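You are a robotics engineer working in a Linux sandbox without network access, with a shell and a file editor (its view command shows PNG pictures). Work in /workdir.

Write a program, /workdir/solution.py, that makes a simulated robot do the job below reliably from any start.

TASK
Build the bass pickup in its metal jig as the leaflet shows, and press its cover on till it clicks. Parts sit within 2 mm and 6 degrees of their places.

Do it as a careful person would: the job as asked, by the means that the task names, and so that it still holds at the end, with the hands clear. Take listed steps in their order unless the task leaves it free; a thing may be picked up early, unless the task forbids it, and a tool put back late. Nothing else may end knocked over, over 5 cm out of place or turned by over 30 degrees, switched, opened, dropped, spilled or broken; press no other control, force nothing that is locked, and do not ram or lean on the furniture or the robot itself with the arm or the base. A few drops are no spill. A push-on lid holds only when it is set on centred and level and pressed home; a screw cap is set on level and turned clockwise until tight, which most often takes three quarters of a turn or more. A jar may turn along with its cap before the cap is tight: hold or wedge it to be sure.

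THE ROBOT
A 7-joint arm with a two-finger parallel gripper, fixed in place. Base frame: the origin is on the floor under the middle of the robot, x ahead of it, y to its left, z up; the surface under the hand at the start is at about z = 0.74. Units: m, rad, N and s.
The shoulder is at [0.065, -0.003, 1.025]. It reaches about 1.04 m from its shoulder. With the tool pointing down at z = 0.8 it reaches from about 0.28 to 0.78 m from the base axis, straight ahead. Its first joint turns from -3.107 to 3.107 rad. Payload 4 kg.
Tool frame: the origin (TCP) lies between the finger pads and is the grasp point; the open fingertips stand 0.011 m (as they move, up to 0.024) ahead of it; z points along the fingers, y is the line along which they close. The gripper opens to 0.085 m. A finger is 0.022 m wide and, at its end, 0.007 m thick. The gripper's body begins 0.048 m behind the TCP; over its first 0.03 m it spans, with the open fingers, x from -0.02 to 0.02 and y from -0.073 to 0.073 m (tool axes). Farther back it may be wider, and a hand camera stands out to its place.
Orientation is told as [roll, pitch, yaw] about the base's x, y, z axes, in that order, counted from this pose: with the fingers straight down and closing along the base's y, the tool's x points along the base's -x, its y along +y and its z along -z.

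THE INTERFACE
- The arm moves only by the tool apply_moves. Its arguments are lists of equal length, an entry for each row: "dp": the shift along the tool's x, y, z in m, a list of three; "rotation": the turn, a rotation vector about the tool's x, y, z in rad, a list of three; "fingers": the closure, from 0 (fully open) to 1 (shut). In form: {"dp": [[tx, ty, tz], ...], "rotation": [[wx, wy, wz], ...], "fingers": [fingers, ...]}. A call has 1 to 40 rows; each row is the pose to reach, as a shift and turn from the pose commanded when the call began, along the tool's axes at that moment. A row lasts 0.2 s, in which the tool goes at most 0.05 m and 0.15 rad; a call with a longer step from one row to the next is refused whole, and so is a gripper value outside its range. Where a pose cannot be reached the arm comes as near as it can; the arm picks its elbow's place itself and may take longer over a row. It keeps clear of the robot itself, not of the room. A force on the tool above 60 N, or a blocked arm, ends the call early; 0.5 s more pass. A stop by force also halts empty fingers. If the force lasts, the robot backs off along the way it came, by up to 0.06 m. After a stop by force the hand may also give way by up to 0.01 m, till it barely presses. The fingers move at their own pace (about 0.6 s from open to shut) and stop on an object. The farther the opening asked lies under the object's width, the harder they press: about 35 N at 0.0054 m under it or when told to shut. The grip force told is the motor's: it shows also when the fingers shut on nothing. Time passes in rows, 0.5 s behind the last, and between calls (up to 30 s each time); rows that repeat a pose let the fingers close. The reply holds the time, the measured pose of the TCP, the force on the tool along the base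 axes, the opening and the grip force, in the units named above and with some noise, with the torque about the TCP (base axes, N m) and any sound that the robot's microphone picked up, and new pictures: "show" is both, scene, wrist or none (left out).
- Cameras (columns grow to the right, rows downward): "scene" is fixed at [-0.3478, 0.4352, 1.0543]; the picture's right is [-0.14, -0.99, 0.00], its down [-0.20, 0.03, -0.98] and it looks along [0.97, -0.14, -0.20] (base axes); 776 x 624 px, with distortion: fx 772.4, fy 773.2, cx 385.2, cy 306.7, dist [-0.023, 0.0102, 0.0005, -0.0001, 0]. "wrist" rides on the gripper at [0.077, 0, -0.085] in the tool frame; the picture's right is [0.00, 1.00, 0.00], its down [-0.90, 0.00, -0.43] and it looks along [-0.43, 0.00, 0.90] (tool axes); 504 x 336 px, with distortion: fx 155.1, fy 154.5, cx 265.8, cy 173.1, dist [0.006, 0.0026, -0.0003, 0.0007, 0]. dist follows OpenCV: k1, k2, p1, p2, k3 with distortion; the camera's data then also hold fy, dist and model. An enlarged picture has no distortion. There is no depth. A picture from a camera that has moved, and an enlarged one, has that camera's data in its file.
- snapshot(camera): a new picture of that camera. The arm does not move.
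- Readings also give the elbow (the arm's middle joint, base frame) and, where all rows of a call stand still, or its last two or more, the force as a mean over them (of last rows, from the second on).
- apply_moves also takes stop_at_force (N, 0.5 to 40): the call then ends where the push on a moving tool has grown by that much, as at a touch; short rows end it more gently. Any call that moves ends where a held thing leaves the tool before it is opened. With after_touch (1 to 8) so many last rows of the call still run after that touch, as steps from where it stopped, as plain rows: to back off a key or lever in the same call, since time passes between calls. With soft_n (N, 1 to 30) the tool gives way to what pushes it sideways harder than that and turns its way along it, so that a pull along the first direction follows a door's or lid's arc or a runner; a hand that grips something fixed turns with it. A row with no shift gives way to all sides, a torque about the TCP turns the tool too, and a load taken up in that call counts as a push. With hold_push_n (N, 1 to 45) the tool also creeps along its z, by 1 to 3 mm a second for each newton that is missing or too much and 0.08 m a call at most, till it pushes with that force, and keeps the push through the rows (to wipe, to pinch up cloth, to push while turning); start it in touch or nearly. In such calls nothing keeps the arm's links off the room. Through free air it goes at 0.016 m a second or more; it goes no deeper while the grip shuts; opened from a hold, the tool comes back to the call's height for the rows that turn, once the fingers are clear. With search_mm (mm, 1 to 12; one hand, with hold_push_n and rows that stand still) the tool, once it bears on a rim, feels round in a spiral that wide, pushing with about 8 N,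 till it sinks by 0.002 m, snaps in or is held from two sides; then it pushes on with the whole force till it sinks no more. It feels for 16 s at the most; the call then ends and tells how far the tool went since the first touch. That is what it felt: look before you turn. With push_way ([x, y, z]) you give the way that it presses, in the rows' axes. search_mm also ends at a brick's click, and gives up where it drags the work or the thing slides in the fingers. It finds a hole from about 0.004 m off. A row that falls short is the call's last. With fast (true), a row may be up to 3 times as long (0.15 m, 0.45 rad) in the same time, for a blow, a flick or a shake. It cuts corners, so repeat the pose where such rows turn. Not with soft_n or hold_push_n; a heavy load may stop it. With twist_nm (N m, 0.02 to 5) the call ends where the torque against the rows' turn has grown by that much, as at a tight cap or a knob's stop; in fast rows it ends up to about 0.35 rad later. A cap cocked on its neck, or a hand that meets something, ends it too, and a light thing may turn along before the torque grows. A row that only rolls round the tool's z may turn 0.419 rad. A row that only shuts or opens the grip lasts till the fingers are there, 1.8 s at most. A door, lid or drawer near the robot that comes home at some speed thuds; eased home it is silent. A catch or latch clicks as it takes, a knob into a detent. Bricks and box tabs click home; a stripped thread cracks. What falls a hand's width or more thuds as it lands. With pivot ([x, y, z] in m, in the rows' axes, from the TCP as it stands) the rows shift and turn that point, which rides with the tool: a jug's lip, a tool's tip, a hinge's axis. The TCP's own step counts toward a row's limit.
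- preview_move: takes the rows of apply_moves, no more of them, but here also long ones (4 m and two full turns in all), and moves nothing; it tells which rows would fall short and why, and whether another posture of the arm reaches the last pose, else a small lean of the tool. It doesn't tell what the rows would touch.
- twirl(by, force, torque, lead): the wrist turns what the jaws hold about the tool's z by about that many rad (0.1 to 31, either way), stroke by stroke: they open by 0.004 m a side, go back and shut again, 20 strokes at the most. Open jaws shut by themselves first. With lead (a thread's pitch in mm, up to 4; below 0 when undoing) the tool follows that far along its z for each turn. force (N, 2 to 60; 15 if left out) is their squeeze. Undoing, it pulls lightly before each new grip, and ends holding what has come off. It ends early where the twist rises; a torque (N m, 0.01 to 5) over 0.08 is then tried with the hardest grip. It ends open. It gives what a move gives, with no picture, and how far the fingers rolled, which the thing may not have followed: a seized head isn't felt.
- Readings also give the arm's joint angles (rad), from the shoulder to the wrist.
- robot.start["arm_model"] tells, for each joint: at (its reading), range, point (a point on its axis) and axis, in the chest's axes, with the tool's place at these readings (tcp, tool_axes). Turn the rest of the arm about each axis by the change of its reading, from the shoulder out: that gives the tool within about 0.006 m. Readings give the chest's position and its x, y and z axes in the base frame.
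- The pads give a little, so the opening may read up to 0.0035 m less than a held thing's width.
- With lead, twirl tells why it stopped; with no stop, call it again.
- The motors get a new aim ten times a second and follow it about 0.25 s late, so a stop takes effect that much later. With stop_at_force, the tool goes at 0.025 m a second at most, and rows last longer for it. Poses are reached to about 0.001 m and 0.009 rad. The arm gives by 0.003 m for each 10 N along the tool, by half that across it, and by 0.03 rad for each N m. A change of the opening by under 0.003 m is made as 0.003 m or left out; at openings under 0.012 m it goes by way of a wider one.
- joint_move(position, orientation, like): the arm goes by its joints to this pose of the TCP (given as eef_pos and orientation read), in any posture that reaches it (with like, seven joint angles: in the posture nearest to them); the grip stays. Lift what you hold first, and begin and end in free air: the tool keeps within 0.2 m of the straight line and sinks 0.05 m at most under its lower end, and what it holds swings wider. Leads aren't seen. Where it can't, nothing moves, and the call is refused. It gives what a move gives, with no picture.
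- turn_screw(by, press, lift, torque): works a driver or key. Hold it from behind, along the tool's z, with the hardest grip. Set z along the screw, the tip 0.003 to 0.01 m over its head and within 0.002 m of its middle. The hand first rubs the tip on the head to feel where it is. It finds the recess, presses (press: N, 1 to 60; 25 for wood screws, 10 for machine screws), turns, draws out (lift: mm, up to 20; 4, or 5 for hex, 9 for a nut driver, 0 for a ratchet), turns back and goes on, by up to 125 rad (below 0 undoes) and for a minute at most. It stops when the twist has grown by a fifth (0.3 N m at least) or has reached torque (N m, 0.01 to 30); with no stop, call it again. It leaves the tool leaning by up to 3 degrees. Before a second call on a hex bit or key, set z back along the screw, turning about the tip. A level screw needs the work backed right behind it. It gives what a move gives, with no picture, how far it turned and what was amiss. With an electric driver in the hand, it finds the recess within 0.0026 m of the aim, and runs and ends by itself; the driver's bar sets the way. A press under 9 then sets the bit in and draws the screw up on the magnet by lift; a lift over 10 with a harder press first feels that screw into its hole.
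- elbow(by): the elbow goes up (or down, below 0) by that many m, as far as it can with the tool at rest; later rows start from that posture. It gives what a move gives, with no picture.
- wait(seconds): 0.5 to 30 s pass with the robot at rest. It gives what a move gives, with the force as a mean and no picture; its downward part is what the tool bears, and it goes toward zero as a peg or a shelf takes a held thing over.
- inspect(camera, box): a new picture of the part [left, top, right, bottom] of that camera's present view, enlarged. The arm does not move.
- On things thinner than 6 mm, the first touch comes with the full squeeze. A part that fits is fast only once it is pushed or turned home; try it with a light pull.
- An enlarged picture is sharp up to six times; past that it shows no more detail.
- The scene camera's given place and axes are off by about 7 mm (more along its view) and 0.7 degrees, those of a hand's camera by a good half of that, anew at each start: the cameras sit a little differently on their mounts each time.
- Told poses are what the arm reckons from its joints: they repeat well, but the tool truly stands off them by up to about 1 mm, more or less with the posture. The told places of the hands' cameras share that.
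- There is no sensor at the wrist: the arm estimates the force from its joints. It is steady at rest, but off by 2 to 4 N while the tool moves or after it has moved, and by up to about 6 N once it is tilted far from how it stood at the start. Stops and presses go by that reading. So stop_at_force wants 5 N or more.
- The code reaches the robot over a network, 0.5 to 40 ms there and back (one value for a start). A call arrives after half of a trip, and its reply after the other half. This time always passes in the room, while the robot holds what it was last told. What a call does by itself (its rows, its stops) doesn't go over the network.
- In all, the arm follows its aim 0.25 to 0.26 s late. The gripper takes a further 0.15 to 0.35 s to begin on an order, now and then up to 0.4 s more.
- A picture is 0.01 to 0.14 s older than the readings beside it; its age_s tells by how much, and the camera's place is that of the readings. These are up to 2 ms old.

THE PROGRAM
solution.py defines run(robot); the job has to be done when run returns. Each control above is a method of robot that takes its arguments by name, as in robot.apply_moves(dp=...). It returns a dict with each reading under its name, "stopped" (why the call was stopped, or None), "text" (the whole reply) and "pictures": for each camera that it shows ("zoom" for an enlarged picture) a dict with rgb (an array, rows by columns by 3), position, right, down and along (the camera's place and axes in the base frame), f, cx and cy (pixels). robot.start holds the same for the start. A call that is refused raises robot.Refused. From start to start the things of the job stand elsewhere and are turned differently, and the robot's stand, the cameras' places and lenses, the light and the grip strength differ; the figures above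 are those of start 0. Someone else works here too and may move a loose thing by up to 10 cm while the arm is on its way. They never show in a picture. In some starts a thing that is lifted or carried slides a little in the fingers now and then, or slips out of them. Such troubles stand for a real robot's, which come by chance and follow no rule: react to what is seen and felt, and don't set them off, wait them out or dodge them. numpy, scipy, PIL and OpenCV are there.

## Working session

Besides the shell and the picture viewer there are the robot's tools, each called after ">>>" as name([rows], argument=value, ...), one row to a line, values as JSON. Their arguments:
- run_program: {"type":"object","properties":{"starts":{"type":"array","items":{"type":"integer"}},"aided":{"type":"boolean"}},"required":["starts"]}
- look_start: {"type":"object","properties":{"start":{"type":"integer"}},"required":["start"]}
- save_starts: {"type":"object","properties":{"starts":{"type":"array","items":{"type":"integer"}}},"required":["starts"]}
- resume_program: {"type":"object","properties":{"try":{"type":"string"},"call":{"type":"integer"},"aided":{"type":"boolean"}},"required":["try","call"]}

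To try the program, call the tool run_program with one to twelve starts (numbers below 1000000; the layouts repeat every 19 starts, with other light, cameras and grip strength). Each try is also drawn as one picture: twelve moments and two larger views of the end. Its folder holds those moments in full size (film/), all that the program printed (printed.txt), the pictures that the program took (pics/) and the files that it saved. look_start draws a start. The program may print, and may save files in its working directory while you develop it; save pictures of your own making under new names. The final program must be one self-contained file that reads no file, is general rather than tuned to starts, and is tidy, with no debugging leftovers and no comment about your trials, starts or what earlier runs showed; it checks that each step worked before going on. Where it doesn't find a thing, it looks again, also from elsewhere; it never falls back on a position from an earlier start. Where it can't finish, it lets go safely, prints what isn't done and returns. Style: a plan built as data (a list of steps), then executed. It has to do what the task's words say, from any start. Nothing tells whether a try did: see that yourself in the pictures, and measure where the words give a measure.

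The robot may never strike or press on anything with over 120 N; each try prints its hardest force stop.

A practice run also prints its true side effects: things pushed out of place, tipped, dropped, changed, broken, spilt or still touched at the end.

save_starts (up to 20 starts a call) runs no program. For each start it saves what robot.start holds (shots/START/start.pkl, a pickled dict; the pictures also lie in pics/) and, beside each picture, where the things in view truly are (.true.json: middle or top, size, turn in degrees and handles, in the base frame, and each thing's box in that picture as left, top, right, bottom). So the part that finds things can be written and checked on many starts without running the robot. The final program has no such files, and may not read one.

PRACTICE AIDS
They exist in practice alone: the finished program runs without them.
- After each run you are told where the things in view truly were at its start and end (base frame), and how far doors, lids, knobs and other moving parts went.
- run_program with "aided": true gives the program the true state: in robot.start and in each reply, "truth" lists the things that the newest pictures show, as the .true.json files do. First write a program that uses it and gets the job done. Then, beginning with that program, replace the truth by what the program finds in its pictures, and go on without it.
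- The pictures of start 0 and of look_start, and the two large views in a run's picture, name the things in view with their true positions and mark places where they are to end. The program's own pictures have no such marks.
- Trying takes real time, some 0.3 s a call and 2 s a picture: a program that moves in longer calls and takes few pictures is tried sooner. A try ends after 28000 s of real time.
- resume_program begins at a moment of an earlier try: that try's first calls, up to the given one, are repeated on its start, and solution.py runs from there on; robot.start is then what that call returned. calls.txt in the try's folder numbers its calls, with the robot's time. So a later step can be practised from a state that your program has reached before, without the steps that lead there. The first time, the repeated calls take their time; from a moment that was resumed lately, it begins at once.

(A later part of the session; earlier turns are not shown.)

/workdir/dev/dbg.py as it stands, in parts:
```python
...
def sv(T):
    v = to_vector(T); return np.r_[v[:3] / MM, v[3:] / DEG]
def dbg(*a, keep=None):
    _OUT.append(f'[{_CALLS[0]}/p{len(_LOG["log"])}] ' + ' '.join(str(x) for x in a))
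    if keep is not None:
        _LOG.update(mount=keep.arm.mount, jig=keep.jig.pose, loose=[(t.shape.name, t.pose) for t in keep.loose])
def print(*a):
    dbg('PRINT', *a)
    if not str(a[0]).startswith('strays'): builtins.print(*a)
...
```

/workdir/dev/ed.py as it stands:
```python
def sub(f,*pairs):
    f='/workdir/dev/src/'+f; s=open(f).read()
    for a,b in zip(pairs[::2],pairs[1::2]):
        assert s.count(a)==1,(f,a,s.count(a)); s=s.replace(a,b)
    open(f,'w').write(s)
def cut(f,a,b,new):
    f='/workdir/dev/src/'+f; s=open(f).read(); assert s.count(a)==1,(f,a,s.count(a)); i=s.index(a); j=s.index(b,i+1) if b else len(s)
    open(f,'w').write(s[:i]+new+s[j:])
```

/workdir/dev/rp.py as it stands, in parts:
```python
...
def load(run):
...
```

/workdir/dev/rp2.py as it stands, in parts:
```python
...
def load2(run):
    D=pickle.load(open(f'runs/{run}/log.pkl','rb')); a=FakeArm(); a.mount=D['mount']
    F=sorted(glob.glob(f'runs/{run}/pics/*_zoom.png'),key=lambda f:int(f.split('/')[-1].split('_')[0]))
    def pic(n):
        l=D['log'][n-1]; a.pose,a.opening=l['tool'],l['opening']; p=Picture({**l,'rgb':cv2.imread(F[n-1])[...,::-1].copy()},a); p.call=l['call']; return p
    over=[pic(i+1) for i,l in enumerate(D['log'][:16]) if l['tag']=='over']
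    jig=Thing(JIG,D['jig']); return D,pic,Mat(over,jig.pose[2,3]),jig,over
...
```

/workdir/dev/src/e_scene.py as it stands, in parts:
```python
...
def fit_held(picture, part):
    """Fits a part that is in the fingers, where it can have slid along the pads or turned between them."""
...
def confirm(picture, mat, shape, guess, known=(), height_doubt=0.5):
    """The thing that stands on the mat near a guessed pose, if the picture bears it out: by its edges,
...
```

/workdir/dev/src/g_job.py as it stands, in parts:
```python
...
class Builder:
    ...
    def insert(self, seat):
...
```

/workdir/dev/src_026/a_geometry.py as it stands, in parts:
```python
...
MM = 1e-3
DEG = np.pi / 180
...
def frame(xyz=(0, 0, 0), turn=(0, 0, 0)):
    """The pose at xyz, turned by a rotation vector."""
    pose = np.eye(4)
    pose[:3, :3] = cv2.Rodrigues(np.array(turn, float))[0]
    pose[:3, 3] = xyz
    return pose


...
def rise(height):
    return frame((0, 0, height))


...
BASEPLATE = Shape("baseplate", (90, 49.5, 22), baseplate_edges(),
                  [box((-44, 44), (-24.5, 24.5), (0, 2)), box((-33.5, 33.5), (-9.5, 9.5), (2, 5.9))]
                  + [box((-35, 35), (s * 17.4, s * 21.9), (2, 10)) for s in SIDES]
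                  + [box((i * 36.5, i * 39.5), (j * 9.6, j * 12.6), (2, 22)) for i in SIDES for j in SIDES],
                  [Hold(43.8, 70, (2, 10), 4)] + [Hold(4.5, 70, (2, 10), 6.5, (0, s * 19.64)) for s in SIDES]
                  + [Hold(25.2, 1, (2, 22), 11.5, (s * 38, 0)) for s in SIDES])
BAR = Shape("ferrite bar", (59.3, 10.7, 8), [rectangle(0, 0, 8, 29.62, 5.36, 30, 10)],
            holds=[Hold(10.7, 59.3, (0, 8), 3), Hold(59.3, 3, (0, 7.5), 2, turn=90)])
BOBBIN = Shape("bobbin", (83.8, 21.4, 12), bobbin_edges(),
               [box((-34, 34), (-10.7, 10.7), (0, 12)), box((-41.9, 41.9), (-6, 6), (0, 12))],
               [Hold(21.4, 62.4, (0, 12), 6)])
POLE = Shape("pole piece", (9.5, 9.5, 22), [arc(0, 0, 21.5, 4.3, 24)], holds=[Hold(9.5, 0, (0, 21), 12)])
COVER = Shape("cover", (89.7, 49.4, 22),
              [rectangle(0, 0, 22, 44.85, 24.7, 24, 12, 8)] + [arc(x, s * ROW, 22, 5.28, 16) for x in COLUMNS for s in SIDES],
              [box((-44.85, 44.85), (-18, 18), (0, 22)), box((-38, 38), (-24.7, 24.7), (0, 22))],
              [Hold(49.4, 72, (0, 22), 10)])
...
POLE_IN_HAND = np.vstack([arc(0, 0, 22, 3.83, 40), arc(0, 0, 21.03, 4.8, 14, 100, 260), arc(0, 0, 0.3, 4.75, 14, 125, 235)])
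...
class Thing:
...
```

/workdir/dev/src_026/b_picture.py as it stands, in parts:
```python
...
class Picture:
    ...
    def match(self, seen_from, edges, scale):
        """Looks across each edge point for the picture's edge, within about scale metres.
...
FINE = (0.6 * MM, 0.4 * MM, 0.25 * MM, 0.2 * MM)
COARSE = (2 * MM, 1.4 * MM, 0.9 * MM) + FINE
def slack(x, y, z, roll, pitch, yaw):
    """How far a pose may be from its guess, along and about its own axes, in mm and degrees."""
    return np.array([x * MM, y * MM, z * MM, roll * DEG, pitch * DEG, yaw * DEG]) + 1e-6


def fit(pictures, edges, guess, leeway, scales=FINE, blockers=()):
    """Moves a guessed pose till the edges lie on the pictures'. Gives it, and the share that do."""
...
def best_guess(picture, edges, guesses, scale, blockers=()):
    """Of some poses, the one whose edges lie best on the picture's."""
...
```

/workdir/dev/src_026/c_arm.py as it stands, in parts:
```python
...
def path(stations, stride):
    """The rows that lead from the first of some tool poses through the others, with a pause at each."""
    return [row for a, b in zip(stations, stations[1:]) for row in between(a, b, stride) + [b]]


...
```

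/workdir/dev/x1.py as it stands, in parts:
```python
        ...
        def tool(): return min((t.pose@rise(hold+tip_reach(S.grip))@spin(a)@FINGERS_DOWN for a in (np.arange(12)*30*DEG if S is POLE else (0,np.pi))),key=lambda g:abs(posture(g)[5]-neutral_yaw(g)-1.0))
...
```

```bash
cd /workdir && cat dev/src/b_picture.py | sed -n 60,186p; grep -n -A22 "def fit_held" dev/src/e_scene.py; cat dev/v4.py; cat dev/p4.py | head -40
```

```text
    def silhouettes(self, things, margin):
        mask = np.zeros(self.rgb.shape[:2], np.uint8)
        for thing in things:
            points = thing.corners(margin)
            if carry(inv(self.camera), points)[:, 2].min() > 0.02:
                cv2.fillConvexPoly(mask, cv2.convexHull(np.rint(self.project(points)).astype(np.int32)), 1)
        return mask > 0

    def pixel_size(self, pose):
        return carry(inv(self.camera), pose[:3, 3])[2] / self.f

    def shows(self, points, blockers=()):
        """For each point, whether it is in the picture and not behind the hand or one of the blockers."""
        pixels, eye = self.project(points), self.camera[:3, 3]
        shown = ((pixels > 3) & (pixels < self.size - 4)).all(1)
        hand = hand_boxes(self.opening) + [[-MM / 2], [MM / 2]]
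        solids = [(self.tool, hand[hand[:, 1, 0] < 0.04])] + [(t.pose, t.shape.boxes) for t in blockers]
        for pose, boxes in solids:
            back = inv(pose)
            shown &= ~screened(boxes, carry(back, eye), carry(back, points))
        return shown

    def match(self, seen_from, edges, scale):
        """Looks across each edge point for the picture's edge, within about scale metres.

        Gives the pixels found, the edges' normals, and how clear each edge is (0 to 1)."""
        seen = carry(seen_from, edges[:, :3])
        pixels = self.pixels(seen)
        along = self.pixels(carry(seen_from, edges[:, :3] + 1e-4 * edges[:, 3:])) - pixels
        along /= norm(along, axis=1, keepdims=True) + 1e-12
        normal = along[:, ::-1] * [1, -1]
        spread = np.clip(scale * self.f / np.median(seen[:, 2]), 0.7, 20)
        steps = np.arange(-np.ceil(2.5 * spread), np.ceil(2.5 * spread) + 0.1, 0.5)
        probes = (pixels[:, None] + steps[:, None] * normal[:, None]).astype(np.float32)
        gx, gy = (cv2.remap(slope, probes, None, cv2.INTER_LINEAR) for slope in self.slopes)
        across, lengthwise = (norm(gx * way[:, :1, None] + gy * way[:, 1:, None], axis=2) for way in (normal, along))
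        left, middle, right = across[:, :-2], across[:, 1:-1], across[:, 2:]
        peak = (middle >= left) & (middle > right) & (middle > 2 * lengthwise[:, 1:-1])
        clear = peak * middle ** 2 / (middle ** 2 + 0.15 ** 2)
        best = np.arange(len(edges)), (clear * np.exp(-0.5 * (steps[1:-1] / spread) ** 2)).argmax(1)
        bend = np.maximum(2 * middle[best] - left[best] - right[best], 1e-6)
        shift = steps[1:-1][best[1]] + np.clip(0.25 * (right[best] - left[best]) / bend, -0.5, 0.5)
        return pixels + shift[:, None] * normal, normal, clear[best]

    def misfit(self, seen_from, edges, matched, scale):
        """How far, in metres, each edge point lies from its match, and the weight that it deserves."""
        pixels, normal, clear = matched
        seen = carry(seen_from, edges[:, :3])
        pixel = abs(seen[:, 2].mean()) / self.f
        error = ((self.pixels(seen) - pixels) * normal).sum(1) * pixel
        return error, clear / (1 + (error / (0.6 * max(scale, 0.7 * pixel))) ** 2)

    def agreement(self, pose, edges, scale=0.25 * MM):
        """How well each edge point of a thing at this pose is borne out (0 to 1)."""
        seen_from = inv(self.camera) @ pose
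        tolerance = max(2 * scale, 1.2 * seen_from[2, 3] / self.f)
        return self.misfit(seen_from, edges, self.match(seen_from, edges, scale), tolerance)[1]

    def new_edges(self, known):
        """The picture's edge field without the edges of some known things, and with a blank border."""
        field, drawn = edge_field(self.tones, 1.5), np.zeros((*self.size[::-1], 2), np.float32)
        for thing in known:
            edges = thing.shape.edges
            edges = edges[self.shows(carry(thing.pose, edges[:, :3]), [other for other in known if other is not thing])]
            for a, b in zip(*(self.project(carry(thing.pose, edges[:, :3] + s * 1.5 * MM * edges[:, 3:])) for s in SIDES)):
                angle = 2 * np.arctan2(*(b - a)[::-1])
                cv2.line(drawn, np.rint(a).astype(int), np.rint(b).astype(int), (np.cos(angle), np.sin(angle)), 4)
        return np.pad(field * (1 - np.clip((field / (abs(field) + 1e-9) * (drawn @ [1, -1j])).real, 0, 1)), 1)

    def support(self, field, poses, edges):
        """For many poses at once, roughly how well a thing's edges are borne out."""
        seen_from = inv(self.camera) @ poses
        here, ahead = (self.pixels(points @ seen_from[:, :3, :3].transpose(0, 2, 1) + seen_from[:, None, :3, 3])
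                       for points in (edges[:, :3], edges[:, :3] + MM * edges[:, 3:]))
        ways = ((ahead - here) @ [1, 1j]) ** 2
        pixels = np.rint(np.clip(here, -1, self.size)).astype(int) + 1
        return (field[pixels[..., 1], pixels[..., 0]] * ways.conj() / (abs(ways) + 1e-9)).real.mean(1)


EDGE_NOISE = 0.4 * MM
FINE = (0.6 * MM, 0.4 * MM, 0.25 * MM, 0.2 * MM)
COARSE = (2 * MM, 1.4 * MM, 0.9 * MM) + FINE


def slack(x, y, z, roll, pitch, yaw):
    """How far a pose may be from its guess, along and about its own axes, in mm and degrees."""
    return np.array([x * MM, y * MM, z * MM, roll * DEG, pitch * DEG, yaw * DEG]) + 1e-6


def fit(pictures, edges, guess, leeway, scales=FINE, blockers=()):
    """Moves a guessed pose till the edges lie on the pictures'. Gives it, and the share that do."""
    views = [(p, edges[p.shows(carry(guess, edges[:, :3]), blockers)]) for p in pictures]
    views = [(p, inv(p.camera) @ guess, shown) for p, shown in views if len(shown) >= 8]
    if not views:
        return guess, 0.0
    moved = np.zeros(6)
    for scale in scales:
        matches = [p.match(seen_from @ to_pose(moved), shown, scale) for p, seen_from, shown in views]

        def residuals(x):
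            step = to_pose(moved + x)
            errors, weights = zip(*(p.misfit(seen_from @ step, shown, matched, scale)
                                    for (p, seen_from, shown), matched in zip(views, matches)))
            return (np.r_[np.concatenate(errors) / EDGE_NOISE, (moved + x) / leeway],
                    np.r_[np.concatenate(weights), np.ones(6)])

        moved = moved + least_squares(residuals, 6)
    pose = guess @ to_pose(moved)
    return pose, np.concatenate([p.agreement(pose, shown) for p, _, shown in views]).mean()


def best_guess(picture, edges, guesses, scale, blockers=()):
    """Of some poses, the one whose edges lie best on the picture's."""
    shown = edges[picture.shows(carry(guesses[len(guesses) // 2], edges[:, :3]), blockers)]
    shown = shown[::len(shown) // 100 + 1]
    if len(shown) < 8:
        return guesses[len(guesses) // 2]
    return max(guesses, key=lambda pose: picture.agreement(pose, shown, scale).sum())


def shifted(pose, span, step, height_span=0.0):
    """The poses on a grid around one, along its own axes."""
    ticks = np.arange(-span, span + 1e-9, step)
    heights = np.arange(-height_span, height_span + 1e-9, 2 * step)
    return [pose @ frame(xyz) for xyz in itertools.product(ticks, ticks, heights)]

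163:def fit_held(picture, part):
164-    """Fits a part that is in the fingers, where it can have slid along the pads or turned between them."""
165-    edges = POLE_IN_HAND if part.shape is POLE else part.shape.edges
166-    pose, quality = fit([picture], edges, part.pose, slack(1, 1, 0.3, 0.5, 0.7, 0.5), COARSE[2:])
167-    if quality < 0.55:
168-        pinch = picture.tool @ rise(0.018)
169-        slides = [pinch @ frame((x * MM, 0, z * MM), (0, pitch * DEG, 0)) @ inv(pinch) @ part.pose
170-                  for x in range(-8, 9) for z in np.arange(-4.5, 9.1, 1.5) for pitch in range(-15, 16, 5)]
171-        guess = best_guess(picture, edges, slides, 0.6 * MM)
172-        slid = fit([picture], edges, guess, slack(1, 1, 1.5, 1, 4, 1), COARSE[2:])
173-        dbg('  slid', sv(inv(part.pose) @ pose), round(quality, 2), '->', sv(inv(part.pose) @ slid[0]), round(slid[1], 2))  #DBG
174-        if slid[1] > quality + 0.08:
175-            return slid
176-    return pose, quality
177-
178-
179-def confirm(picture, mat, shape, guess, known=(), height_doubt=0.5):
180-    """The thing that stands on the mat near a guessed pose, if the picture bears it out: by its edges,
181-    by the mat all round it and none within it, and by its being dark if it should be."""
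182-    if shape is POLE:
183-        pose, quality = pole_fit(picture, guess, slack(1, 1, 0, 0, 0, 0))
184-    else:
185-        guess = best_guess(picture, shape.edges, shifted(guess, 3 * MM, 1.5 * MM), 0.8 * MM)
from p4 import *
sys.path.insert(0,'/workdir/dev')
from mont import *
ims=[];lab=[]
for a in sys.argv[1:]:
    run,ns,row=a.split(':'); D,pic,mat,jig,over=load2(run); s=1 if row=='r' else -1
    for n in ns.split(','):
        p=pic(int(n)); g=jig.pose@frame(np.array([0,s*ROW,JIG_TOP+10.6])*MM)
        pole=Thing(POLE,frame(carry(p.tool,(0,0,.0365)))) if p.opening<.0105 else None
        hx=carry(inv(g),p.tool[:3,3])[0]
        bl=[Thing(POLE,g@frame((x*MM,0,-7.5*MM))) for x in COLUMNS if x*MM>hx+.005]+([pole] if pole else [])
        a1,q1=fit([p],BOBBIN.edges,g,slack(.7,.7,.1,0,0,.4),COARSE[2:],bl)
        g2=best_guess(p,BOBBIN.edges,shifted(g,1.5*MM,.5*MM),.3*MM,bl)
        a2,q2=fit([p],BOBBIN.edges,g2,slack(.7,.7,.1,0,0,.4),COARSE[2:],bl)
        a3,q3=fit([p],BOBBIN.edges,g2,slack(.7,.7,.7,0,0,.4),COARSE[2:],bl)
        P(run,n,*[f'{sv(inv(g)@x)[[0,1,2,5]]} {q:.2f}' for x,q in ((a1,q1),(a2,q2),(a3,q3))])
        im=p.rgb[...,::-1].copy(); e=BOBBIN.edges[p.shows(carry(a2,BOBBIN.edges[:,:3]),bl)]
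        for u in p.project(carry(a2,e[:,:3])): cv2.circle(im,np.rint(u).astype(int),1,(0,0,255),-1)
        ims.append(im); lab.append(f'{run} {n}')
mont(ims,3,'/workdir/v/a.png',(504,336),lab)
from rp2 import *
import builtins
P=builtins.print
def setup(run):
    D,pic,mat,jig,over=load2(run)
    S={s.name:s.kind for s in LOOSE_SHAPES}
    T=[Thing(S[n],p) for n,p in D['loose']]
    return D,pic,mat,jig,over,T,Room(mat,over,T+[jig])
class Open:
    table=.74
    def clearance(self,p): return 1
def show(t,g,mat):
    if not g: return 'NONE'
    return f'c{g.cost:.1f} sl{slant(g.tool)/DEG:.0f} yaw{posture(g.tool)[5]/DEG:.0f} w{g.width/MM:.0f}+{(g.opening-g.width)/MM:.0f} reach{norm(wrist_centre(g.tool)-SHOULDER):.3f} sq{int(g.square)}'
if __name__=='__main__':
  for run in sys.argv[1:]:
    D,pic,mat,jig,over,T,room=setup(run)
    P('==',run,'hw',round(mat.half_width,3),'depth',round(mat.depth,3))
    if run=='015_start0':
        b=next(t for t in T if t.shape is BASEPLATE); b.pose=frame((.454,.690,.74),(0,0,-163*DEG))
    for t in T:
        if not t.shape.holds: continue
        oth=[o for o in T+[jig] if o is not t]
        g=best_grasp(t,oth,room,-45*DEG,[])
        if not g or g.cost>5:
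            g2=best_grasp(t,oth,Open(),-45*DEG,[])
            P(' ',t.shape.name[:4],carry(inv(mat.pose),t.pose[:3,3])[:2].round(3)*1000,'r',round(norm(t.pose[:2,3]),3),show(t,g,mat),'| open:',show(t,g2,mat))
```

```bash
cd /workdir && cat dev/rp2.py | head -40; cat > dev/h1.py <<'E'
from p4 import *
import re,glob,pickle
def nums(s): return [float(x) for x in re.findall(r'-?\d+\.\d*', s)]
KIND={'baseplate':BASEPLATE,'bar':BAR,'bobbin':BOBBIN,'pole':POLE,'cover':COVER}
def cases(run):
    out=[];cur=None
    for l in open(f'runs/{run}/dbg.txt'):
        m=re.match(r'\[\d+/p(\d+)\] (.*)',l)
        if not m: continue
        n,l=int(m[1]),m[2]
        if l.startswith('====='): step=[k for k in ('pole','baseplate','bar','bobbin','cover','jig','hand','') if k in l][0]
        if l.startswith('pick'):
            v=nums(l)[:6]; cur=dict(run=run,kind=step,grip=frame(np.array(v[:3])*MM,np.array(v[3:])*DEG),pics=[],low=[],held=[]); out.append(cur)
        if l.startswith('shut') and cur:
            v=nums(l)[-6:]; cur['grip']=frame(-np.array(v[:3])*MM*[1,0,1])@cur['grip']
        if l.startswith('held') and cur and not cur['low']: cur['pics'].append(n-1); cur['held'].append(nums(l))
        if l.startswith('lower') and cur: cur['low'].append(nums(l)[:2])
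    return [c for c in out if c['pics'] and c['kind'] in KIND]
if __name__=='__main__':
  R=[]
  for f in sorted(glob.glob('runs/02[4-9]_start*/dbg.txt')):
    run=f.split('/')[1]; D,pic,mat,jig,over=load2(run)
    for c in cases(run):
        sh=KIND[c['kind']]; e=POLE_IN_HAND if sh is POLE else sh.edges; c['fits']=[]
        for n in c['pics'][:2]:
            p=pic(n); g=p.tool@c['grip']; row=[]
            for sl in (slack(1,1,.3,.5,.7,.5),slack(1.5,1,1.5,.5,2,.5),slack(3,1,3,.5,4,.5)):
                a,q=fit([p],e,g,sl,COARSE[1:]+FINE[2:]); row.append(np.r_[sv(inv(g)@a),q])
            c['fits'].append(np.array(row))
        R.append(c)
  pickle.dump(R,open('dev/h1.pkl','wb'))
E
cd /workdir && time python3 dev/h1.py
```

```text
from rp import *
import solution
def load2(run):
    D=pickle.load(open(f'runs/{run}/log.pkl','rb')); a=FakeArm(); a.mount=D['mount']
    F=sorted(glob.glob(f'runs/{run}/pics/*_zoom.png'),key=lambda f:int(f.split('/')[-1].split('_')[0]))
    def pic(n):
        l=D['log'][n-1]; a.pose,a.opening=l['tool'],l['opening']; p=Picture({**l,'rgb':cv2.imread(F[n-1])[...,::-1].copy()},a); p.call=l['call']; return p
    over=[pic(i+1) for i,l in enumerate(D['log'][:16]) if l['tag']=='over']
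    jig=Thing(JIG,D['jig']); return D,pic,Mat(over,jig.pose[2,3]),jig,over
def truth_at(D,call):
    tr=next((tr for c,tr in D['truth'] if c>call),[]); T=[]
    for t in (tr['things'] if isinstance(tr,dict) else tr):
        for n,S in NAMES.items():
            if n in t['name']: T.append(Thing(S,frame((*t['centre'][:2],t['foot_top_z'][0]),(0,0,(t['yaw']+90*(S is BLOCK))*DEG))))
    return T
real	0m47.095s
user	0m48.823s
sys	0m0.529s
```

```bash
cd /workdir && sed -i "s/cur\['pics'\].append(n-1)/cur['pics'].append(n)/" dev/h1.py && python3 dev/h1.py && cat > dev/h2.py <<'E'
import pickle,numpy as np
np.set_printoptions(precision=2,suppress=True,linewidth=200)
R=pickle.load(open('dev/h1.pkl','rb'))
for k in ('baseplate','bar','bobbin','pole','cover'):
    C=[c for c in R if c['kind']==k and c['fits'][0][0,6]>.4]
    F=np.array([c['fits'][-1] for c in C]); print(k,len(C))
    for i in range(3):
        med=np.median(F[:,i],0); print('  ',i,'med',med,'mad',1.5*np.median(abs(F[:,i]-med),0))
print()
for c in R:
    f=c['fits'][-1]
    if c['kind']!='pole' and (abs(f[1,2])>.9 or (c['low'] and 1.1<c['low'][-1][1])) and f[1,6]>.4: print(c['run'],c['kind'],c['pics'][0],f[0,[0,2,4,6]],f[1,[0,2,4,6]],f[2,[0,2,4,6]],c['low'][:2])
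E
python3 dev/h2.py
```

```text
baseplate 27
   0 med [ 0.25  0.15 -0.08 -0.03 -0.19 -0.07  0.81] mad [0.16 0.13 0.18 0.08 0.2  0.13 0.03]
   1 med [ 0.32  0.16 -0.17 -0.02 -0.25 -0.05  0.82] mad [0.2  0.12 0.31 0.08 0.14 0.14 0.03]
   2 med [ 0.34  0.16 -0.19 -0.02 -0.26 -0.05  0.82] mad [0.27 0.12 0.34 0.08 0.11 0.13 0.03]
bar 28
   0 med [ 0.04  0.03  0.01 -0.   -0.17  0.01  0.8 ] mad [0.28 0.1  0.02 0.01 0.21 0.12 0.06]
   1 med [ 0.07  0.03  0.12 -0.   -0.29  0.    0.8 ] mad [0.18 0.12 0.31 0.01 0.37 0.17 0.06]
   2 med [-0.02  0.04  0.26 -0.   -0.37  0.02  0.81] mad [0.32 0.1  0.77 0.01 0.74 0.18 0.04]
bobbin 52
   0 med [-0.17  0.18  0.01 -0.02 -0.18 -0.02  0.66] mad [0.28 0.09 0.06 0.02 0.24 0.1  0.03]
   1 med [-0.21  0.19 -0.08 -0.02 -0.29 -0.03  0.66] mad [0.27 0.1  0.3  0.02 0.38 0.11 0.04]
   2 med [-0.2   0.18 -0.13 -0.02 -0.31 -0.04  0.66] mad [0.31 0.1  0.4  0.02 0.36 0.12 0.04]
pole 200
   0 med [ 0.16  0.17  0.02 -0.03  0.01 -0.    0.81] mad [0.22 0.1  0.03 0.06 0.13 0.   0.05]
   1 med [ 0.07  0.16  0.21 -0.03 -0.06 -0.    0.81] mad [0.2  0.09 0.29 0.07 0.3  0.   0.05]
   2 med [-0.05  0.15  0.41 -0.03 -0.12 -0.    0.81] mad [0.32 0.1  0.54 0.07 0.43 0.   0.05]
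cover 27
   0 med [ 0.07  0.15 -0.17 -0.11  0.13  0.02  0.86] mad [0.18 0.1  0.16 0.08 0.17 0.12 0.04]
   1 med [ 0.16  0.15 -0.31 -0.09 -0.02  0.01  0.87] mad [0.27 0.1  0.29 0.08 0.16 0.1  0.03]
   2 med [ 0.17  0.15 -0.32 -0.1  -0.03  0.02  0.87] mad [0.29 0.1  0.31 0.08 0.16 0.1  0.03]

024_start19 baseplate 26 [-2.21 -0.39  0.26  0.42] [ 0.45 -5.97 -5.14  0.82] [ 0.59 -6.27 -5.45  0.84] [[1.0, -0.5], [0.0, 0.4]]
024_start24 cover 76 [ 0.12 -0.43  0.2   0.74] [ 0.5  -0.96 -0.26  0.79] [ 0.53 -1.   -0.3   0.79] [[16.5, -0.3], [0.0, 0.8]]
024_start26 baseplate 30 [ 0.57 -0.49  0.22  0.77] [ 0.91 -0.97 -0.06  0.81] [ 0.93 -1.01 -0.08  0.81] [[1.0, 0.3], [0.0, 0.2]]
024_start32 bar 31 [ 0.26  0.02 -0.01  0.67] [ 0.49  1.09 -1.93  0.8 ] [ 0.57  1.01 -2.04  0.8 ] [[1.5, 0.1]]
024_start32 bobbin 40 [-2.18 -0.46  1.44  0.51] [-0.83 -2.27  0.31  0.59] [-0.18 -3.17 -0.41  0.61] [[8.5, 0.7], [3.5, -0.1]]
025_start22 bar 33 [ 0.05  0.01 -0.01  0.62] [ 0.21  1.11 -1.74  0.74] [ 0.07  1.3  -1.63  0.75] [[1.5, 0.2]]
025_start22 cover 101 [-0.21 -0.17  0.3   0.85] [-0.14 -0.23  0.28  0.85] [-0.15 -0.23  0.29  0.85] [[16.5, 6.9], [16.5, 6.9]]
025_start36 cover 85 [-2.32 -0.9   3.25  0.66] [-0.41 -2.42  2.83  0.88] [-0.38 -2.45  2.83  0.88] [[16.5, -0.2], [0.0, 0.9]]
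026_start22 bar 32 [0.02 0.01 0.04 0.55] [ 0.09  0.83 -1.09  0.69] [-0.24  1.28 -0.78  0.74] [[1.5, 3.5]]
026_start25 bar 32 [ 0.46  0.07 -0.17  0.62] [ 0.27  0.46 -0.13  0.65] [0.1  0.7  0.01 0.64] [[1.5, 3.1]]
026_start29 bobbin 36 [-0.01 -0.04 -0.19  0.65] [ 0.24 -0.47 -0.62  0.65] [ 0.33 -0.6  -0.74  0.65] [[8.5, -0.0], [0.0, 1.8]]
026_start30 bobbin 34 [ 0.3   0.03 -0.43  0.65] [ 0.45 -0.2  -0.7   0.65] [ 0.57 -0.37 -0.86  0.64] [[8.5, -0.4], [0.0, 1.7]]
026_start37 cover 87 [ 0.14 -0.36  0.3   0.8 ] [ 0.75 -1.03 -0.15  0.85] [ 0.79 -1.07 -0.19  0.85] [[16.5, 0.5], [0.0, 1.5]]
026_start54 bar 30 [ 0.08 -0.01  0.04  0.59] [ 0.47  1.24 -2.53  0.76] [ 0.63  1.06 -2.73  0.76] [[1.5, 0.0]]
027_start36 bobbin 41 [-2.01 -0.42  1.15  0.61] [-0.47 -2.42 -0.02  0.73] [-0.14 -2.84 -0.29  0.73] [[8.5, 5.9], [8.5, -0.0]]
027_start36 bobbin 50 [-0.26  0.04  0.08  0.7 ] [-0.47  0.31  0.27  0.7 ] [-0.55  0.41  0.33  0.7 ] [[8.5, 3.6]]
```

```bash
cd /workdir && python3 - <<'E'
import sys; sys.path.insert(0,'dev')
from ed import *
cut('e_scene.py','def fit_held(','def confirm(','''def fit_held(picture, part):
    """Fits a part that is in the fingers, where it can have slid along the pads or turned between them.

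    It counts as having slid only if that agrees clearly better with the picture."""
    edges = POLE_IN_HAND if part.shape is POLE else part.shape.edges
    pose, quality = fit([picture], edges, part.pose, slack(1, 1, 0.3, 0.5, 0.7, 0.5), COARSE[2:])
    slid = fit([picture], edges, part.pose, slack(2, 1, 2, 0.5, 3, 0.5), COARSE[1:] + FINE[2:])
    if slid[1] > quality + 0.04:
        dbg('  slid a little', sv(inv(part.pose) @ pose), round(quality, 2), '->', sv(inv(part.pose) @ slid[0]), round(slid[1], 2))  #DBG
        pose, quality = slid
    if quality < 0.55:
        pinch = picture.tool @ rise(0.018)
        slides = [pinch @ frame((x * MM, 0, z * MM), (0, pitch * DEG, 0)) @ inv(pinch) @ part.pose
                  for x in range(-8, 9) for z in np.arange(-4.5, 9.1, 1.5) for pitch in range(-15, 16, 5)]
        guess = best_guess(picture, edges, slides, 0.6 * MM)
        slid = fit([picture], edges, guess, slack(1, 1, 1.5, 1, 4, 1), COARSE[2:])
        dbg('  slid', sv(inv(part.pose) @ pose), round(quality, 2), '->', sv(inv(part.pose) @ slid[0]), round(slid[1], 2))  #DBG
        if slid[1] > quality + 0.08:
            return slid
    return pose, quality


''')
E
dev/build.sh; cat > dev/h3.py <<'E'
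from h1 import *
R=pickle.load(open('dev/h1.pkl','rb')); last=None
for c in R:
    if c['run']!=last: D,pic,mat,jig,over=load2(c['run']); last=c['run']
    sh=KIND[c['kind']]; grip=c['grip']; rows=[]
    for n in c['pics'][:2]:
        p=pic(n); a,q=fit_held(p,Thing(sh,p.tool@grip)); grip=inv(p.tool)@a; rows.append(np.r_[sv(inv(c['grip'])@grip)[[0,2,4]],q])
    old=np.sum(c['held'][:2],0)[[0,2,4]]
    if abs(rows[-1][:3]-old).max()>.35: P(c['run'][:11],c['kind'][:4],'old',old,'new',rows[0][3].round(2),rows[-1],c['low'][:2])
E
python3 dev/h3.py | sed -E 's/  +/ /g; s/\[ /[/g'
```

```text
024_start20 pole old [-0.64 -0.11 -0.37] new 0.88 [-0.04 0.08 0.02 0.82] [[16.0, -0.1], [9.0, -0.0]]
024_start20 pole old [0.41 0.14 0.2 ] new 0.8 [0.05 0.8 -0.04 0.84] [[16.0, -0.1], [8.0, -0.2]]
024_start21 bar old [-0.09 -0.03 0.4 ] new 0.79 [-0.13 0.13 -0.93 0.83] [[2.0, 0.4]]
024_start21 bobb old [-1.22 -0.2 0.56] new 0.58 [-0.56 0.01 -0.33 0.61] [[8.5, -0.2], [7.0, 0.4]]
024_start21 pole old [0.58 0.07 -0.11] new 0.78 [0.09 0.93 -0.39 0.75] [[16.0, -0.0], [8.0, 0.2]]
024_start24 base old [-0.4 -0.57 -0.21] new 0.75 [0.35 -0.4 -0.22 0.78] [[1.0, 0.3], [0.0, 0.1]]
024_start24 pole old [-1.09 -0.05 -0.43] new 0.85 [0.15 0.04 -0.28 0.89] [[16.0, -0.2], [7.5, -0.3]]
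024_start24 pole old [-1.09 0. -0.13] new 0.82 [0.03 0.05 -0.13 0.87] [[16.0, 0.5], [8.0, 0.2]]
024_start24 pole old [0.04 0. -0.05] new 0.65 [0.47 0.02 -0.02 0.67] [[16.0, -0.4], [10.0, 0.3]]
024_start24 cove old [0.15 -0.89 0.18] new 0.81 [0.53 -1. -0.29 0.79] [[16.5, -0.3], [0.0, 0.8]]
024_start26 pole old [0.25 0.02 -0.23] new 0.86 [0.86 0.09 -0.1 0.84] [[16.0, 0.2], [8.0, 0.2]]
024_start26 pole old [-0.8 -0.08 -0.18] new 0.8 [-0.15 0.03 0.16 0.83] [[16.0, -0.3], [9.0, 0.2]]
024_start31 bobb old [0.24 0.13 -0.45] new 0.66 [-0.14 0.04 -0.27 0.64] [[8.5, -0.0], [7.5, -0.5]]
024_start31 pole old [-0.36 -0.07 -0.48] new 0.84 [0.05 0.06 -0.13 0.81] [[16.0, -0.7], [9.0, -0.2]]
024_start31 pole old [-0.8 -0.05 -0.36] new 0.75 [0.07 0.07 0.07 0.79] [[16.0, -0.0], [9.0, -0.1]]
024_start31 pole old [0.12 0.07 -0.03] new 0.84 [-0.31 0.95 -0.37 0.77] [[16.0, 0.3], [9.0, -0.5]]
024_start32 base old [0.12 -0.66 -0.32] new 0.74 [0.03 -0.29 -0.4 0.75] [[1.0, 0.3], [0.0, -0.2]]
024_start32 bar old [0.33 0.06 -0.11] new 0.81 [0.65 0.91 -2.12 0.81] [[1.5, 0.1]]
024_start32 bobb old [-0.1 -3.18 -0.49] new 0.59 [-0.8 -2.31 0.28 0.6 ] [[8.5, 0.7], [3.5, -0.1]]
024_start32 pole old [0.56 0.11 -0.23] new 0.79 [0.06 1.25 -0.71 0.82] [[16.0, 0.0], [8.0, 0.2]]
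024_start32 pole old [-0.52 -0.09 -0.7 ] new 0.76 [0.11 0.09 -0.31 0.78] [[16.0, -0.6], [10.5, 0.2]]
024_start34 base old [0.78 -0.57 -0.46] new 0.79 [0.41 -0.19 -0.53 0.8 ] [[1.0, -0.3], [0.0, 0.3]]
024_start34 pole old [-0.86 -0.06 0.47] new 0.73 [0.08 -0. 0.36 0.74] [[16.0, 0.0], [3.5, -0.1]]
025_start22 bar old [-0.04 0.02 0.12] new 0.8 [0.21 1.1 -1.77 0.73] [[1.5, 0.2]]
025_start22 bobb old [-0.11 -0.05 -0.52] new 0.6 [0.42 0.02 -0.62 0.62] [[8.5, 0.0], [0.0, 0.0]]
025_start22 pole old [0.44 0.09 -0.17] new 0.84 [-0.1 0.99 -0.61 0.76] [[16.0, -0.4], [8.5, 0.4]]
025_start22 pole old [0.1 0.04 -0.07] new 0.76 [-0.55 0.86 -0.42 0.7 ] [[16.0, -0.3], [8.5, 0.3]]
025_start22 pole old [-0.47 0. -0.2 ] new 0.58 [0.01 0.05 -0.13 0.76] [[16.0, 0.2], [10.0, 0.4]]
025_start22 pole old [0.15 0.11 -0.09] new 0.73 [-0.58 1.04 -0.56 0.79] [[16.0, 4.0]]
025_start22 cove old [-0.52 -0.81 0.37] new 0.84 [-0.18 -0.21 0.31 0.85] [[16.5, 6.9], [16.5, 6.9]]
025_start35 bobb old [-1.04 -0.22 0.64] new 0.63 [-0.68 -0.16 0.58 0.62] [[9.0, 0.1]]
025_start36 cove old [-1.24 -1.78 3.15] new 0.87 [-0.39 -2.46 2.85 0.88] [[16.5, -0.2], [0.0, 0.9]]
026_start22 bar old [0.16 0.1 -0.29] new 0.81 [-0.04 1.01 -0.97 0.73] [[1.5, 3.5]]
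026_start22 pole old [0.26 0.07 -0.39] new 0.79 [-0.27 0.87 -0.92 0.78] [[16.0, 3.8]]
026_start22 pole old [1.38 0.19 -0.1 ] new 0.67 [0.21 0.08 -0.26 0.77] [[16.0, -0.2], [10.0, -0.1]]
026_start23 bobb old [-0.14 0.01 -0.54] new 0.66 [0.43 0.04 -0.52 0.66] [[8.5, -0.3], [0.0, 0.7]]
026_start25 bar old [0.03 0.08 -0.19] new 0.84 [0.73 1.55 -2.76 0.77] [[1.5, 3.1]]
026_start27 bar old [-0.55 -0.08 0.66] new 0.85 [0.04 -0.02 0.57 0.74] [[2.0, 0.1]]
026_start29 bobb old [-0.78 -0.34 0.63] new 0.62 [0. -0.09 -0.28 0.65] [[8.5, -0.0], [0.0, 1.8]]
026_start29 bobb old [0.6 0.04 -0.28] new 0.57 [-0.15 0.02 -0.37 0.6 ] [[8.5, -0.2]]
026_start29 pole old [0.53 0.09 -0.18] new 0.87 [-0.29 1.22 -0.62 0.8 ] [[16.0, -0.1], [8.5, -0.5]]
026_start29 pole old [-0.34 0.05 -0.1 ] new 0.82 [-0.36 1.2 -0.39 0.82] [[16.0, -0.2], [9.0, -0.1]]
026_start29 pole old [0.64 0.17 0.26] new 0.63 [0.07 0.83 0.04 0.82] [[16.0, 0.2], [9.5, 0.2]]
026_start30 bobb old [-0.62 -0.27 0.37] new 0.65 [0.33 -0.01 -0.55 0.65] [[8.5, -0.4], [0.0, 1.7]]
026_start30 pole old [-0.37 0.02 -0.13] new 0.84 [0.11 0.05 -0.12 0.8 ] [[16.0, -0.3], [8.5, 0.1]]
026_start30 pole old [-0.72 -0.07 -0.3 ] new 0.8 [0.17 0.04 0.05 0.82] [[16.0, 0.4], [9.0, -0.3]]
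026_start30 cove old [-0.17 -0.34 0.1 ] new 0.86 [-0.63 -0.35 0.1 0.89] [[16.5, 0.4], [0.0, 0.8]]
026_start33 bar old [-0.29 0.07 -0.07] new 0.82 [-0.91 0.99 0.57 0.81] [[1.5, -0.2]]
026_start33 pole old [-0.66 0.02 0.03] new 0.88 [0.03 0.07 0.07 0.83] [[16.0, -0.1], [8.0, -0.1]]
026_start33 pole old [-0.26 -0.11 -0.12] new 0.82 [0.51 0.07 0.26 0.86] [[16.0, -0.5], [9.5, -0.2]]
026_start37 base old [0.2 -0.17 -0.43] new 0.8 [-0.29 -0.17 -0.43 0.83] [[1.0, -0.1], [0.0, 0.7]]
026_start37 bobb old [-0.83 -0.23 0.55] new 0.65 [-0.34 -0.1 0.4 0.64] [[8.5, -0.1], [7.5, 0.1]]
026_start37 pole old [0.93 0.06 0.1 ] new 0.79 [0.25 0.04 0.11 0.77] [[16.0, -0.6], [8.5, -0.3]]
026_start54 bar old [-0.01 0.02 0.11] new 0.82 [0.38 1.36 -2.47 0.72] [[1.5, 0.0]]
026_start54 pole old [0.18 0.08 -0.12] new 0.81 [-0.49 1.32 -0.38 0.76] [[16.0, -0.1], [8.5, 0.5]]
027_start30 bar old [-0.91 -0.01 -0.04] new 0.85 [-0.51 0.04 -0.15 0.81] [[2.0, -0.2]]
027_start30 pole old [-0.53 -0.06 -0.2 ] new 0.78 [0.12 0.03 0.09 0.81] [[16.0, -0.4], [12.5, -0.3]]
027_start30 cove old [0. -0.62 0.22] new 0.87 [0.83 -0.25 0.13 0.88] [[16.5, 0.2], [0.0, 0.2]]
027_start36 bar old [0.14 0.1 -0.37] new 0.86 [-0.67 1.03 0.37 0.79] [[1.5, 0.4]]
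027_start36 bobb old [-1.84 -0.58 1.22] new 0.7 [-0.3 -2.65 -0.19 0.73] [[8.5, 5.9], [8.5, -0.0]]
027_start36 cove old [0.61 -0.54 0.08] new 0.84 [0.17 -0.04 -0.23 0.86] [[16.5, -0.0], [0.0, 0.6]]
027_start37 bar old [0.53 0.05 0.21] new 0.85 [0.09 0.05 -0. 0.89] [[1.5, -0.0]]
```

```bash
cd /workdir && python3 - <<'E'
import sys; sys.path.insert(0,'dev')
from ed import *
sub('e_scene.py','''    if slid[1] > quality + 0.04:
''','''    if slid[1] > quality + 0.03 and slid[0][2, 3] < pose[2, 3] - 0.5 * MM:
''',
'''    slid = fit([picture], edges, part.pose, slack(2''','''    sunk = fit([picture], edges, part.pose, slack(2''',
'''    if slid[1] > quality + 0.03 and slid[0][2, 3] <''','''    if sunk[1] > quality + 0.03 and sunk[0][2, 3] <''',
'''        dbg('  slid a little', sv(inv(part.pose) @ pose), round(quality, 2), '->', sv(inv(part.pose) @ slid[0]), round(slid[1], 2))  #DBG
        pose, quality = slid
''','''        dbg('  sunk', sv(inv(part.pose) @ pose), round(quality, 2), '->', sv(inv(part.pose) @ sunk[0]), round(sunk[1], 2))  #DBG
        pose, quality = sunk
''')
E
dev/build.sh; sed -i 's/if abs(rows\[-1\]\[:3\]-old).max()>.35/if abs(rows[-1][1]-old[1])>.4/' dev/h3.py; python3 dev/h3.py | sed -E 's/  +/ /g; s/\[ /[/g'; cat dev/src/e_scene.py | sed -n 1,162p
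```

```text
024_start19 pole old [0.13 -0.05 0.09] new 0.74 [0.41 -0.72 0.37 0.78] [[16.0, -0.0], [9.5, 0.1]]
024_start32 bobb old [-0.1 -3.18 -0.49] new 0.59 [-0.8 -2.31 0.28 0.6 ] [[8.5, 0.7], [3.5, -0.1]]
025_start22 cove old [-0.52 -0.81 0.37] new 0.84 [-0.18 -0.21 0.31 0.85] [[16.5, 6.9], [16.5, 6.9]]
025_start36 pole old [0.12 -0.03 0.18] new 0.77 [0.67 -1.24 0.44 0.79] [[16.0, 0.1], [9.5, 0.1]]
025_start36 cove old [-1.24 -1.78 3.15] new 0.87 [-0.39 -2.46 2.85 0.88] [[16.5, -0.2], [0.0, 0.9]]
027_start36 bobb old [-1.84 -0.58 1.22] new 0.7 [-0.3 -2.65 -0.19 0.73] [[8.5, 5.9], [8.5, -0.0]]
027_start36 pole old [-0.02 0.01 0.14] new 0.81 [0.57 -1.27 0.35 0.81] [[16.0, -0.2], [10.0, 0.4]]
027_start36 cove old [0.61 -0.54 0.08] new 0.84 [0.17 -0.04 -0.23 0.86] [[16.5, -0.0], [0.0, 0.6]]

# ---------------------------------------------------------------- the mat and the space over it

TABLE_ABOUT = 0.74
OVER_EVERYTHING = 0.31
CELL = 0.01
RIM = 0.012
LEAFLET_LEAN = 25 * DEG
ELBOW_RADIUS = 0.06
LEAFLET_CARD = np.array([box((-222, 222), (0, 150), (-70, 315))])


class Mat:
    """The green work mat. Its frame lies in the middle of its front edge, y pointing away from the robot."""

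    def __init__(self, overviews, z):
        tints = np.concatenate([picture.tint[picture.tint > 0.12] for picture in overviews])
        if len(tints) < 1500:
            raise Trouble("the work mat is not in view")
        self.least_tint, self.z = np.median(tints) - 0.15, z
        spots = np.vstack([p.on_plane(np.argwhere(self.largest_piece(p))[::3, ::-1], z) for p in overviews])
        self.middle = spots.mean(0)
        angle = cv2.minAreaRect(spots[:, :2].astype(np.float32))[2] * DEG
        away = np.arctan2(self.middle[1], self.middle[0]) - np.pi / 2
        turn = spin(away + wrap(4 * (angle - away)) / 4)
        low, high = np.percentile(carry(inv(turn), spots), [0.05, 99.95], axis=0)
        self.pose = turn @ frame(((low[0] + high[0]) / 2, low[1], z))
        self.half_width, self.depth = (high[0] - low[0]) / 2, high[1] - low[1]

    def green(self, picture):
        return picture.tint > self.least_tint

    def largest_piece(self, picture):
        pieces, _ = ndimage.label(ndimage.binary_opening(self.green(picture), iterations=2))
        return pieces == np.bincount(pieces[pieces > 0], minlength=2).argmax()

    def margin(self, points):
        """How far points lie inside the mat's edges."""
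        x, y, _ = np.moveaxis(carry(inv(self.pose), points), -1, 0)
        return np.minimum(self.half_width - abs(x), np.minimum(y, self.depth - y))

    def at(self, x, y, height=0.0):
        return self.pose @ frame((x, y, height))


def find_leaflet(picture, mat):
    """The pose of the leaflet's card, which leans back from the straight line where it hides the mat."""
    x, y = np.meshgrid(np.arange(0.01 - mat.half_width, mat.half_width - 0.01, 0.004), np.arange(0.2, 0.6, MM), indexing="ij")
    wide = ndimage.binary_opening(~ndimage.binary_fill_holes(mat.largest_piece(picture)), disc(6))
    hidden = picture.sample(wide, carry(mat.pose, np.stack([x, y, 0 * x + 3 * MM], -1)))
    ends = np.c_[x[:, 0], y[0, hidden.argmax(1)]][hidden.any(1)]
    lines = (abs((ends - end) @ [-np.sin(yaw), np.cos(yaw)]) < 4 * MM for end in ends[::4] for yaw in np.arange(-35, 36) * DEG)
    foot = ends[max(lines, key=np.sum, default=[])]
    if len(foot) < 60:
        raise Trouble("the leaflet is not in view")
    slope, offset = np.polyfit(*foot.T, 1)
    middle = (foot[0, 0] + foot[-1, 0]) / 2
    return mat.at(middle, slope * middle + offset) @ spin(np.arctan(slope)) @ frame(turn=(-LEAFLET_LEAN, 0, 0))


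class Room:
    """The space that the hand may use: wherever the camera has seen through to the mat, and straight above
    the mat, but for the leaflet. Low down it takes in the table's rim; higher up, things may overhang."""

    def __init__(self, mat, overviews, things):
        self.leaflet = find_leaflet(max(overviews, key=lambda p: carry(inv(mat.pose), p.camera[:3, 3])[1]), mat)
        self.table, self.corner = mat.z, mat.at(-mat.half_width - 0.1, -0.3)
        ticks = [np.arange(0, span, CELL) for span in (2 * mat.half_width + 0.2, mat.depth + 0.3, 0.42)]
        cells = carry(inv(mat.pose) @ self.corner, np.stack(np.meshgrid(*ticks, indexing="ij"), -1))
        x, _, z = np.moveaxis(cells, -1, 0)
        inside = mat.half_width - abs(x)
        free = inside > np.select([z < 0.095, z < OVER_EVERYTHING - 0.04], [-RIM, 0.055], 0.0)
        for picture in overviews:
            eye = carry(inv(mat.pose), picture.camera[:3, 3])
            behind = eye + (cells - eye) * eye[2] / np.maximum(eye[2] - cells[..., 2:], CELL)
            # Seen from above an edge of the mat, whatever hangs over the rim also hides that edge.
            by_edge = (abs(x - eye[0]) < 0.07) & (inside > -RIM) & (z < 0.2)
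            behind[by_edge, 0] = np.clip(behind[by_edge, 0], 0.006 - mat.half_width, mat.half_width - 0.006)
            covered = mat.largest_piece(picture) | picture.silhouettes(things, 3 * MM)
            free |= picture.sample(ndimage.binary_fill_holes(ndimage.binary_closing(covered, disc(4))), carry(mat.pose, behind))
        free = np.logical_or.accumulate(free) & np.logical_or.accumulate(free[::-1])[::-1]    # nothing floats
        self.distance = (ndimage.distance_transform_edt(free) - ndimage.distance_transform_edt(~free)) * CELL

    def clearance(self, points):
        cells = carry(inv(self.corner), points).T / CELL
        from_sides = ndimage.map_coordinates(self.distance, cells, order=1, mode="nearest").min() - 0.7 * CELL
        return min(from_sides, box_distance(LEAFLET_CARD, carry(inv(self.leaflet), points)))

    def leeway(self, tool, body):
        """The clearance of the elbow and of some points that ride with the tool."""
        return min(self.clearance(carry(tool, body)), self.clearance(forearm(tool)[None, :3, 3]) - ELBOW_RADIUS)


# ---------------------------------------------------------------- finding things

SEARCH_CELL = 1.25 * MM
LEAST_QUALITY = {JIG: 0.35, BLOCK: 0.55, COVER: 0.37, BASEPLATE: 0.41, BOBBIN: 0.42, BAR: 0.68, BAR_ON_SIDE: 0.68,
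                 LYING_POLE: 0.42, POLE: 0.52}
LEAST_QUALITY_PERCHED = {COVER: 0.38, BASEPLATE: 0.4, BOBBIN: 0.42, BAR: 0.5, POLE: 0.35}
LEAST_SUPPORT = {COVER: 0.22, BASEPLATE: 0.18, BOBBIN: 0.27, BAR: 0.25, BAR_ON_SIDE: 0.25, LYING_POLE: 0.22, POLE: 0.35}
LOOSE_SHAPES = (BLOCK, COVER, BASEPLATE, BOBBIN, BAR, BAR_ON_SIDE, LYING_POLE, POLE)


def outline_matches(picture, shape, z, where, count):
    """The likeliest level poses of a shape with its foot at z and its middle within a mask of the picture."""
    top = z + shape.outline[0, 2]
    spots = picture.on_plane(np.argwhere(where)[:, ::-1], top)
    if not len(spots):
        return []
    reach = norm(shape.outline[:, :2], axis=1).max() + 4 * SEARCH_CELL
    low, high = spots.min(0) - reach, spots.max(0) + reach
    x, y = np.meshgrid(np.arange(low[0], high[0], SEARCH_CELL), np.arange(low[1], high[1], SEARCH_CELL))
    grid = np.stack([x, y, 0 * x + top], -1)
    blur = max(0.1, 0.4 * SEARCH_CELL / picture.pixel_size(frame(spots.mean(0))))
    flat = cv2.remap(cv2.GaussianBlur(picture.tones, (0, 0), blur), picture.project(grid).astype(np.float32), None,
                     cv2.INTER_LINEAR, borderMode=cv2.BORDER_REPLICATE)
    field = edge_field(flat, 0.7).ravel()
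    inside = picture.sample(where, grid)
    inside &= (grid[..., :2] > low[:2] + reach - MM).all(2) & (grid[..., :2] < high[:2] - reach + MM).all(2)
    cells = np.flatnonzero(inside)
    if not len(cells):
        return []
    outline = shape.outline[::len(shape.outline) // 48 + 1]
    yaws = np.arange(0, np.pi, 2 * SEARCH_CELL / reach) if shape is not POLE else [0.0]
    scores = []
    for yaw in yaws:
        steps = np.rint(carry(spin(yaw), outline[:, :3])[:, :2] / SEARCH_CELL).astype(int) @ [1, x.shape[1]]
        ways = ((outline[:, 3] + 1j * outline[:, 4]) * np.exp(1j * yaw)) ** 2
        scores.append((field[cells[:, None] + steps] @ ways.conj().astype(field.dtype)).real / len(outline))
    score, best_yaw, places = np.max(scores, 0), np.argmax(scores, 0), grid.reshape(-1, 3)[cells]
    poses = []
    while len(poses) < count and score.max() > 0.2:
        i = score.argmax()
        poses.append(frame((*places[i, :2], z), (0, 0, yaws[best_yaw[i]])))
        score[norm(places - places[i], axis=1) < 8 * MM] = 0
    return poses


def beside_outline(picture, thing, offset):
    """The points in view that lie this far outside a thing's outline."""
    outline = thing.shape.outline
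    points = carry(thing.pose, outline[:, :3] + offset * np.cross(outline[:, 3:], [0, 0, 1.0]))
    return points[picture.shows(points)]


def mean_at(picture, image, points):
    return picture.sample(image, points).sum() / max(1, len(points))


def in_view(picture, thing):
    return picture.shows(carry(thing.pose, thing.shape.outline[:, :3])).mean()


def pole_fit(picture, guess, leeway, blockers=()):
    """Fits an upright pole, turned to face the camera as its close-up drawing does."""
    away = guess[:2, 3] - picture.camera[:2, 3]
    guess = frame(guess[:3, 3], (0, 0, np.arctan2(away[1], away[0])))
    edges = POLE_TOP if picture.pixel_size(guess) < 0.55 * MM else POLE.edges
    guess = best_guess(picture, edges, shifted(guess, 1.5 * leeway[0], leeway[0] / 2), 0.3 * MM, blockers)
    return fit([picture], edges, guess, leeway, blockers=blockers)
```

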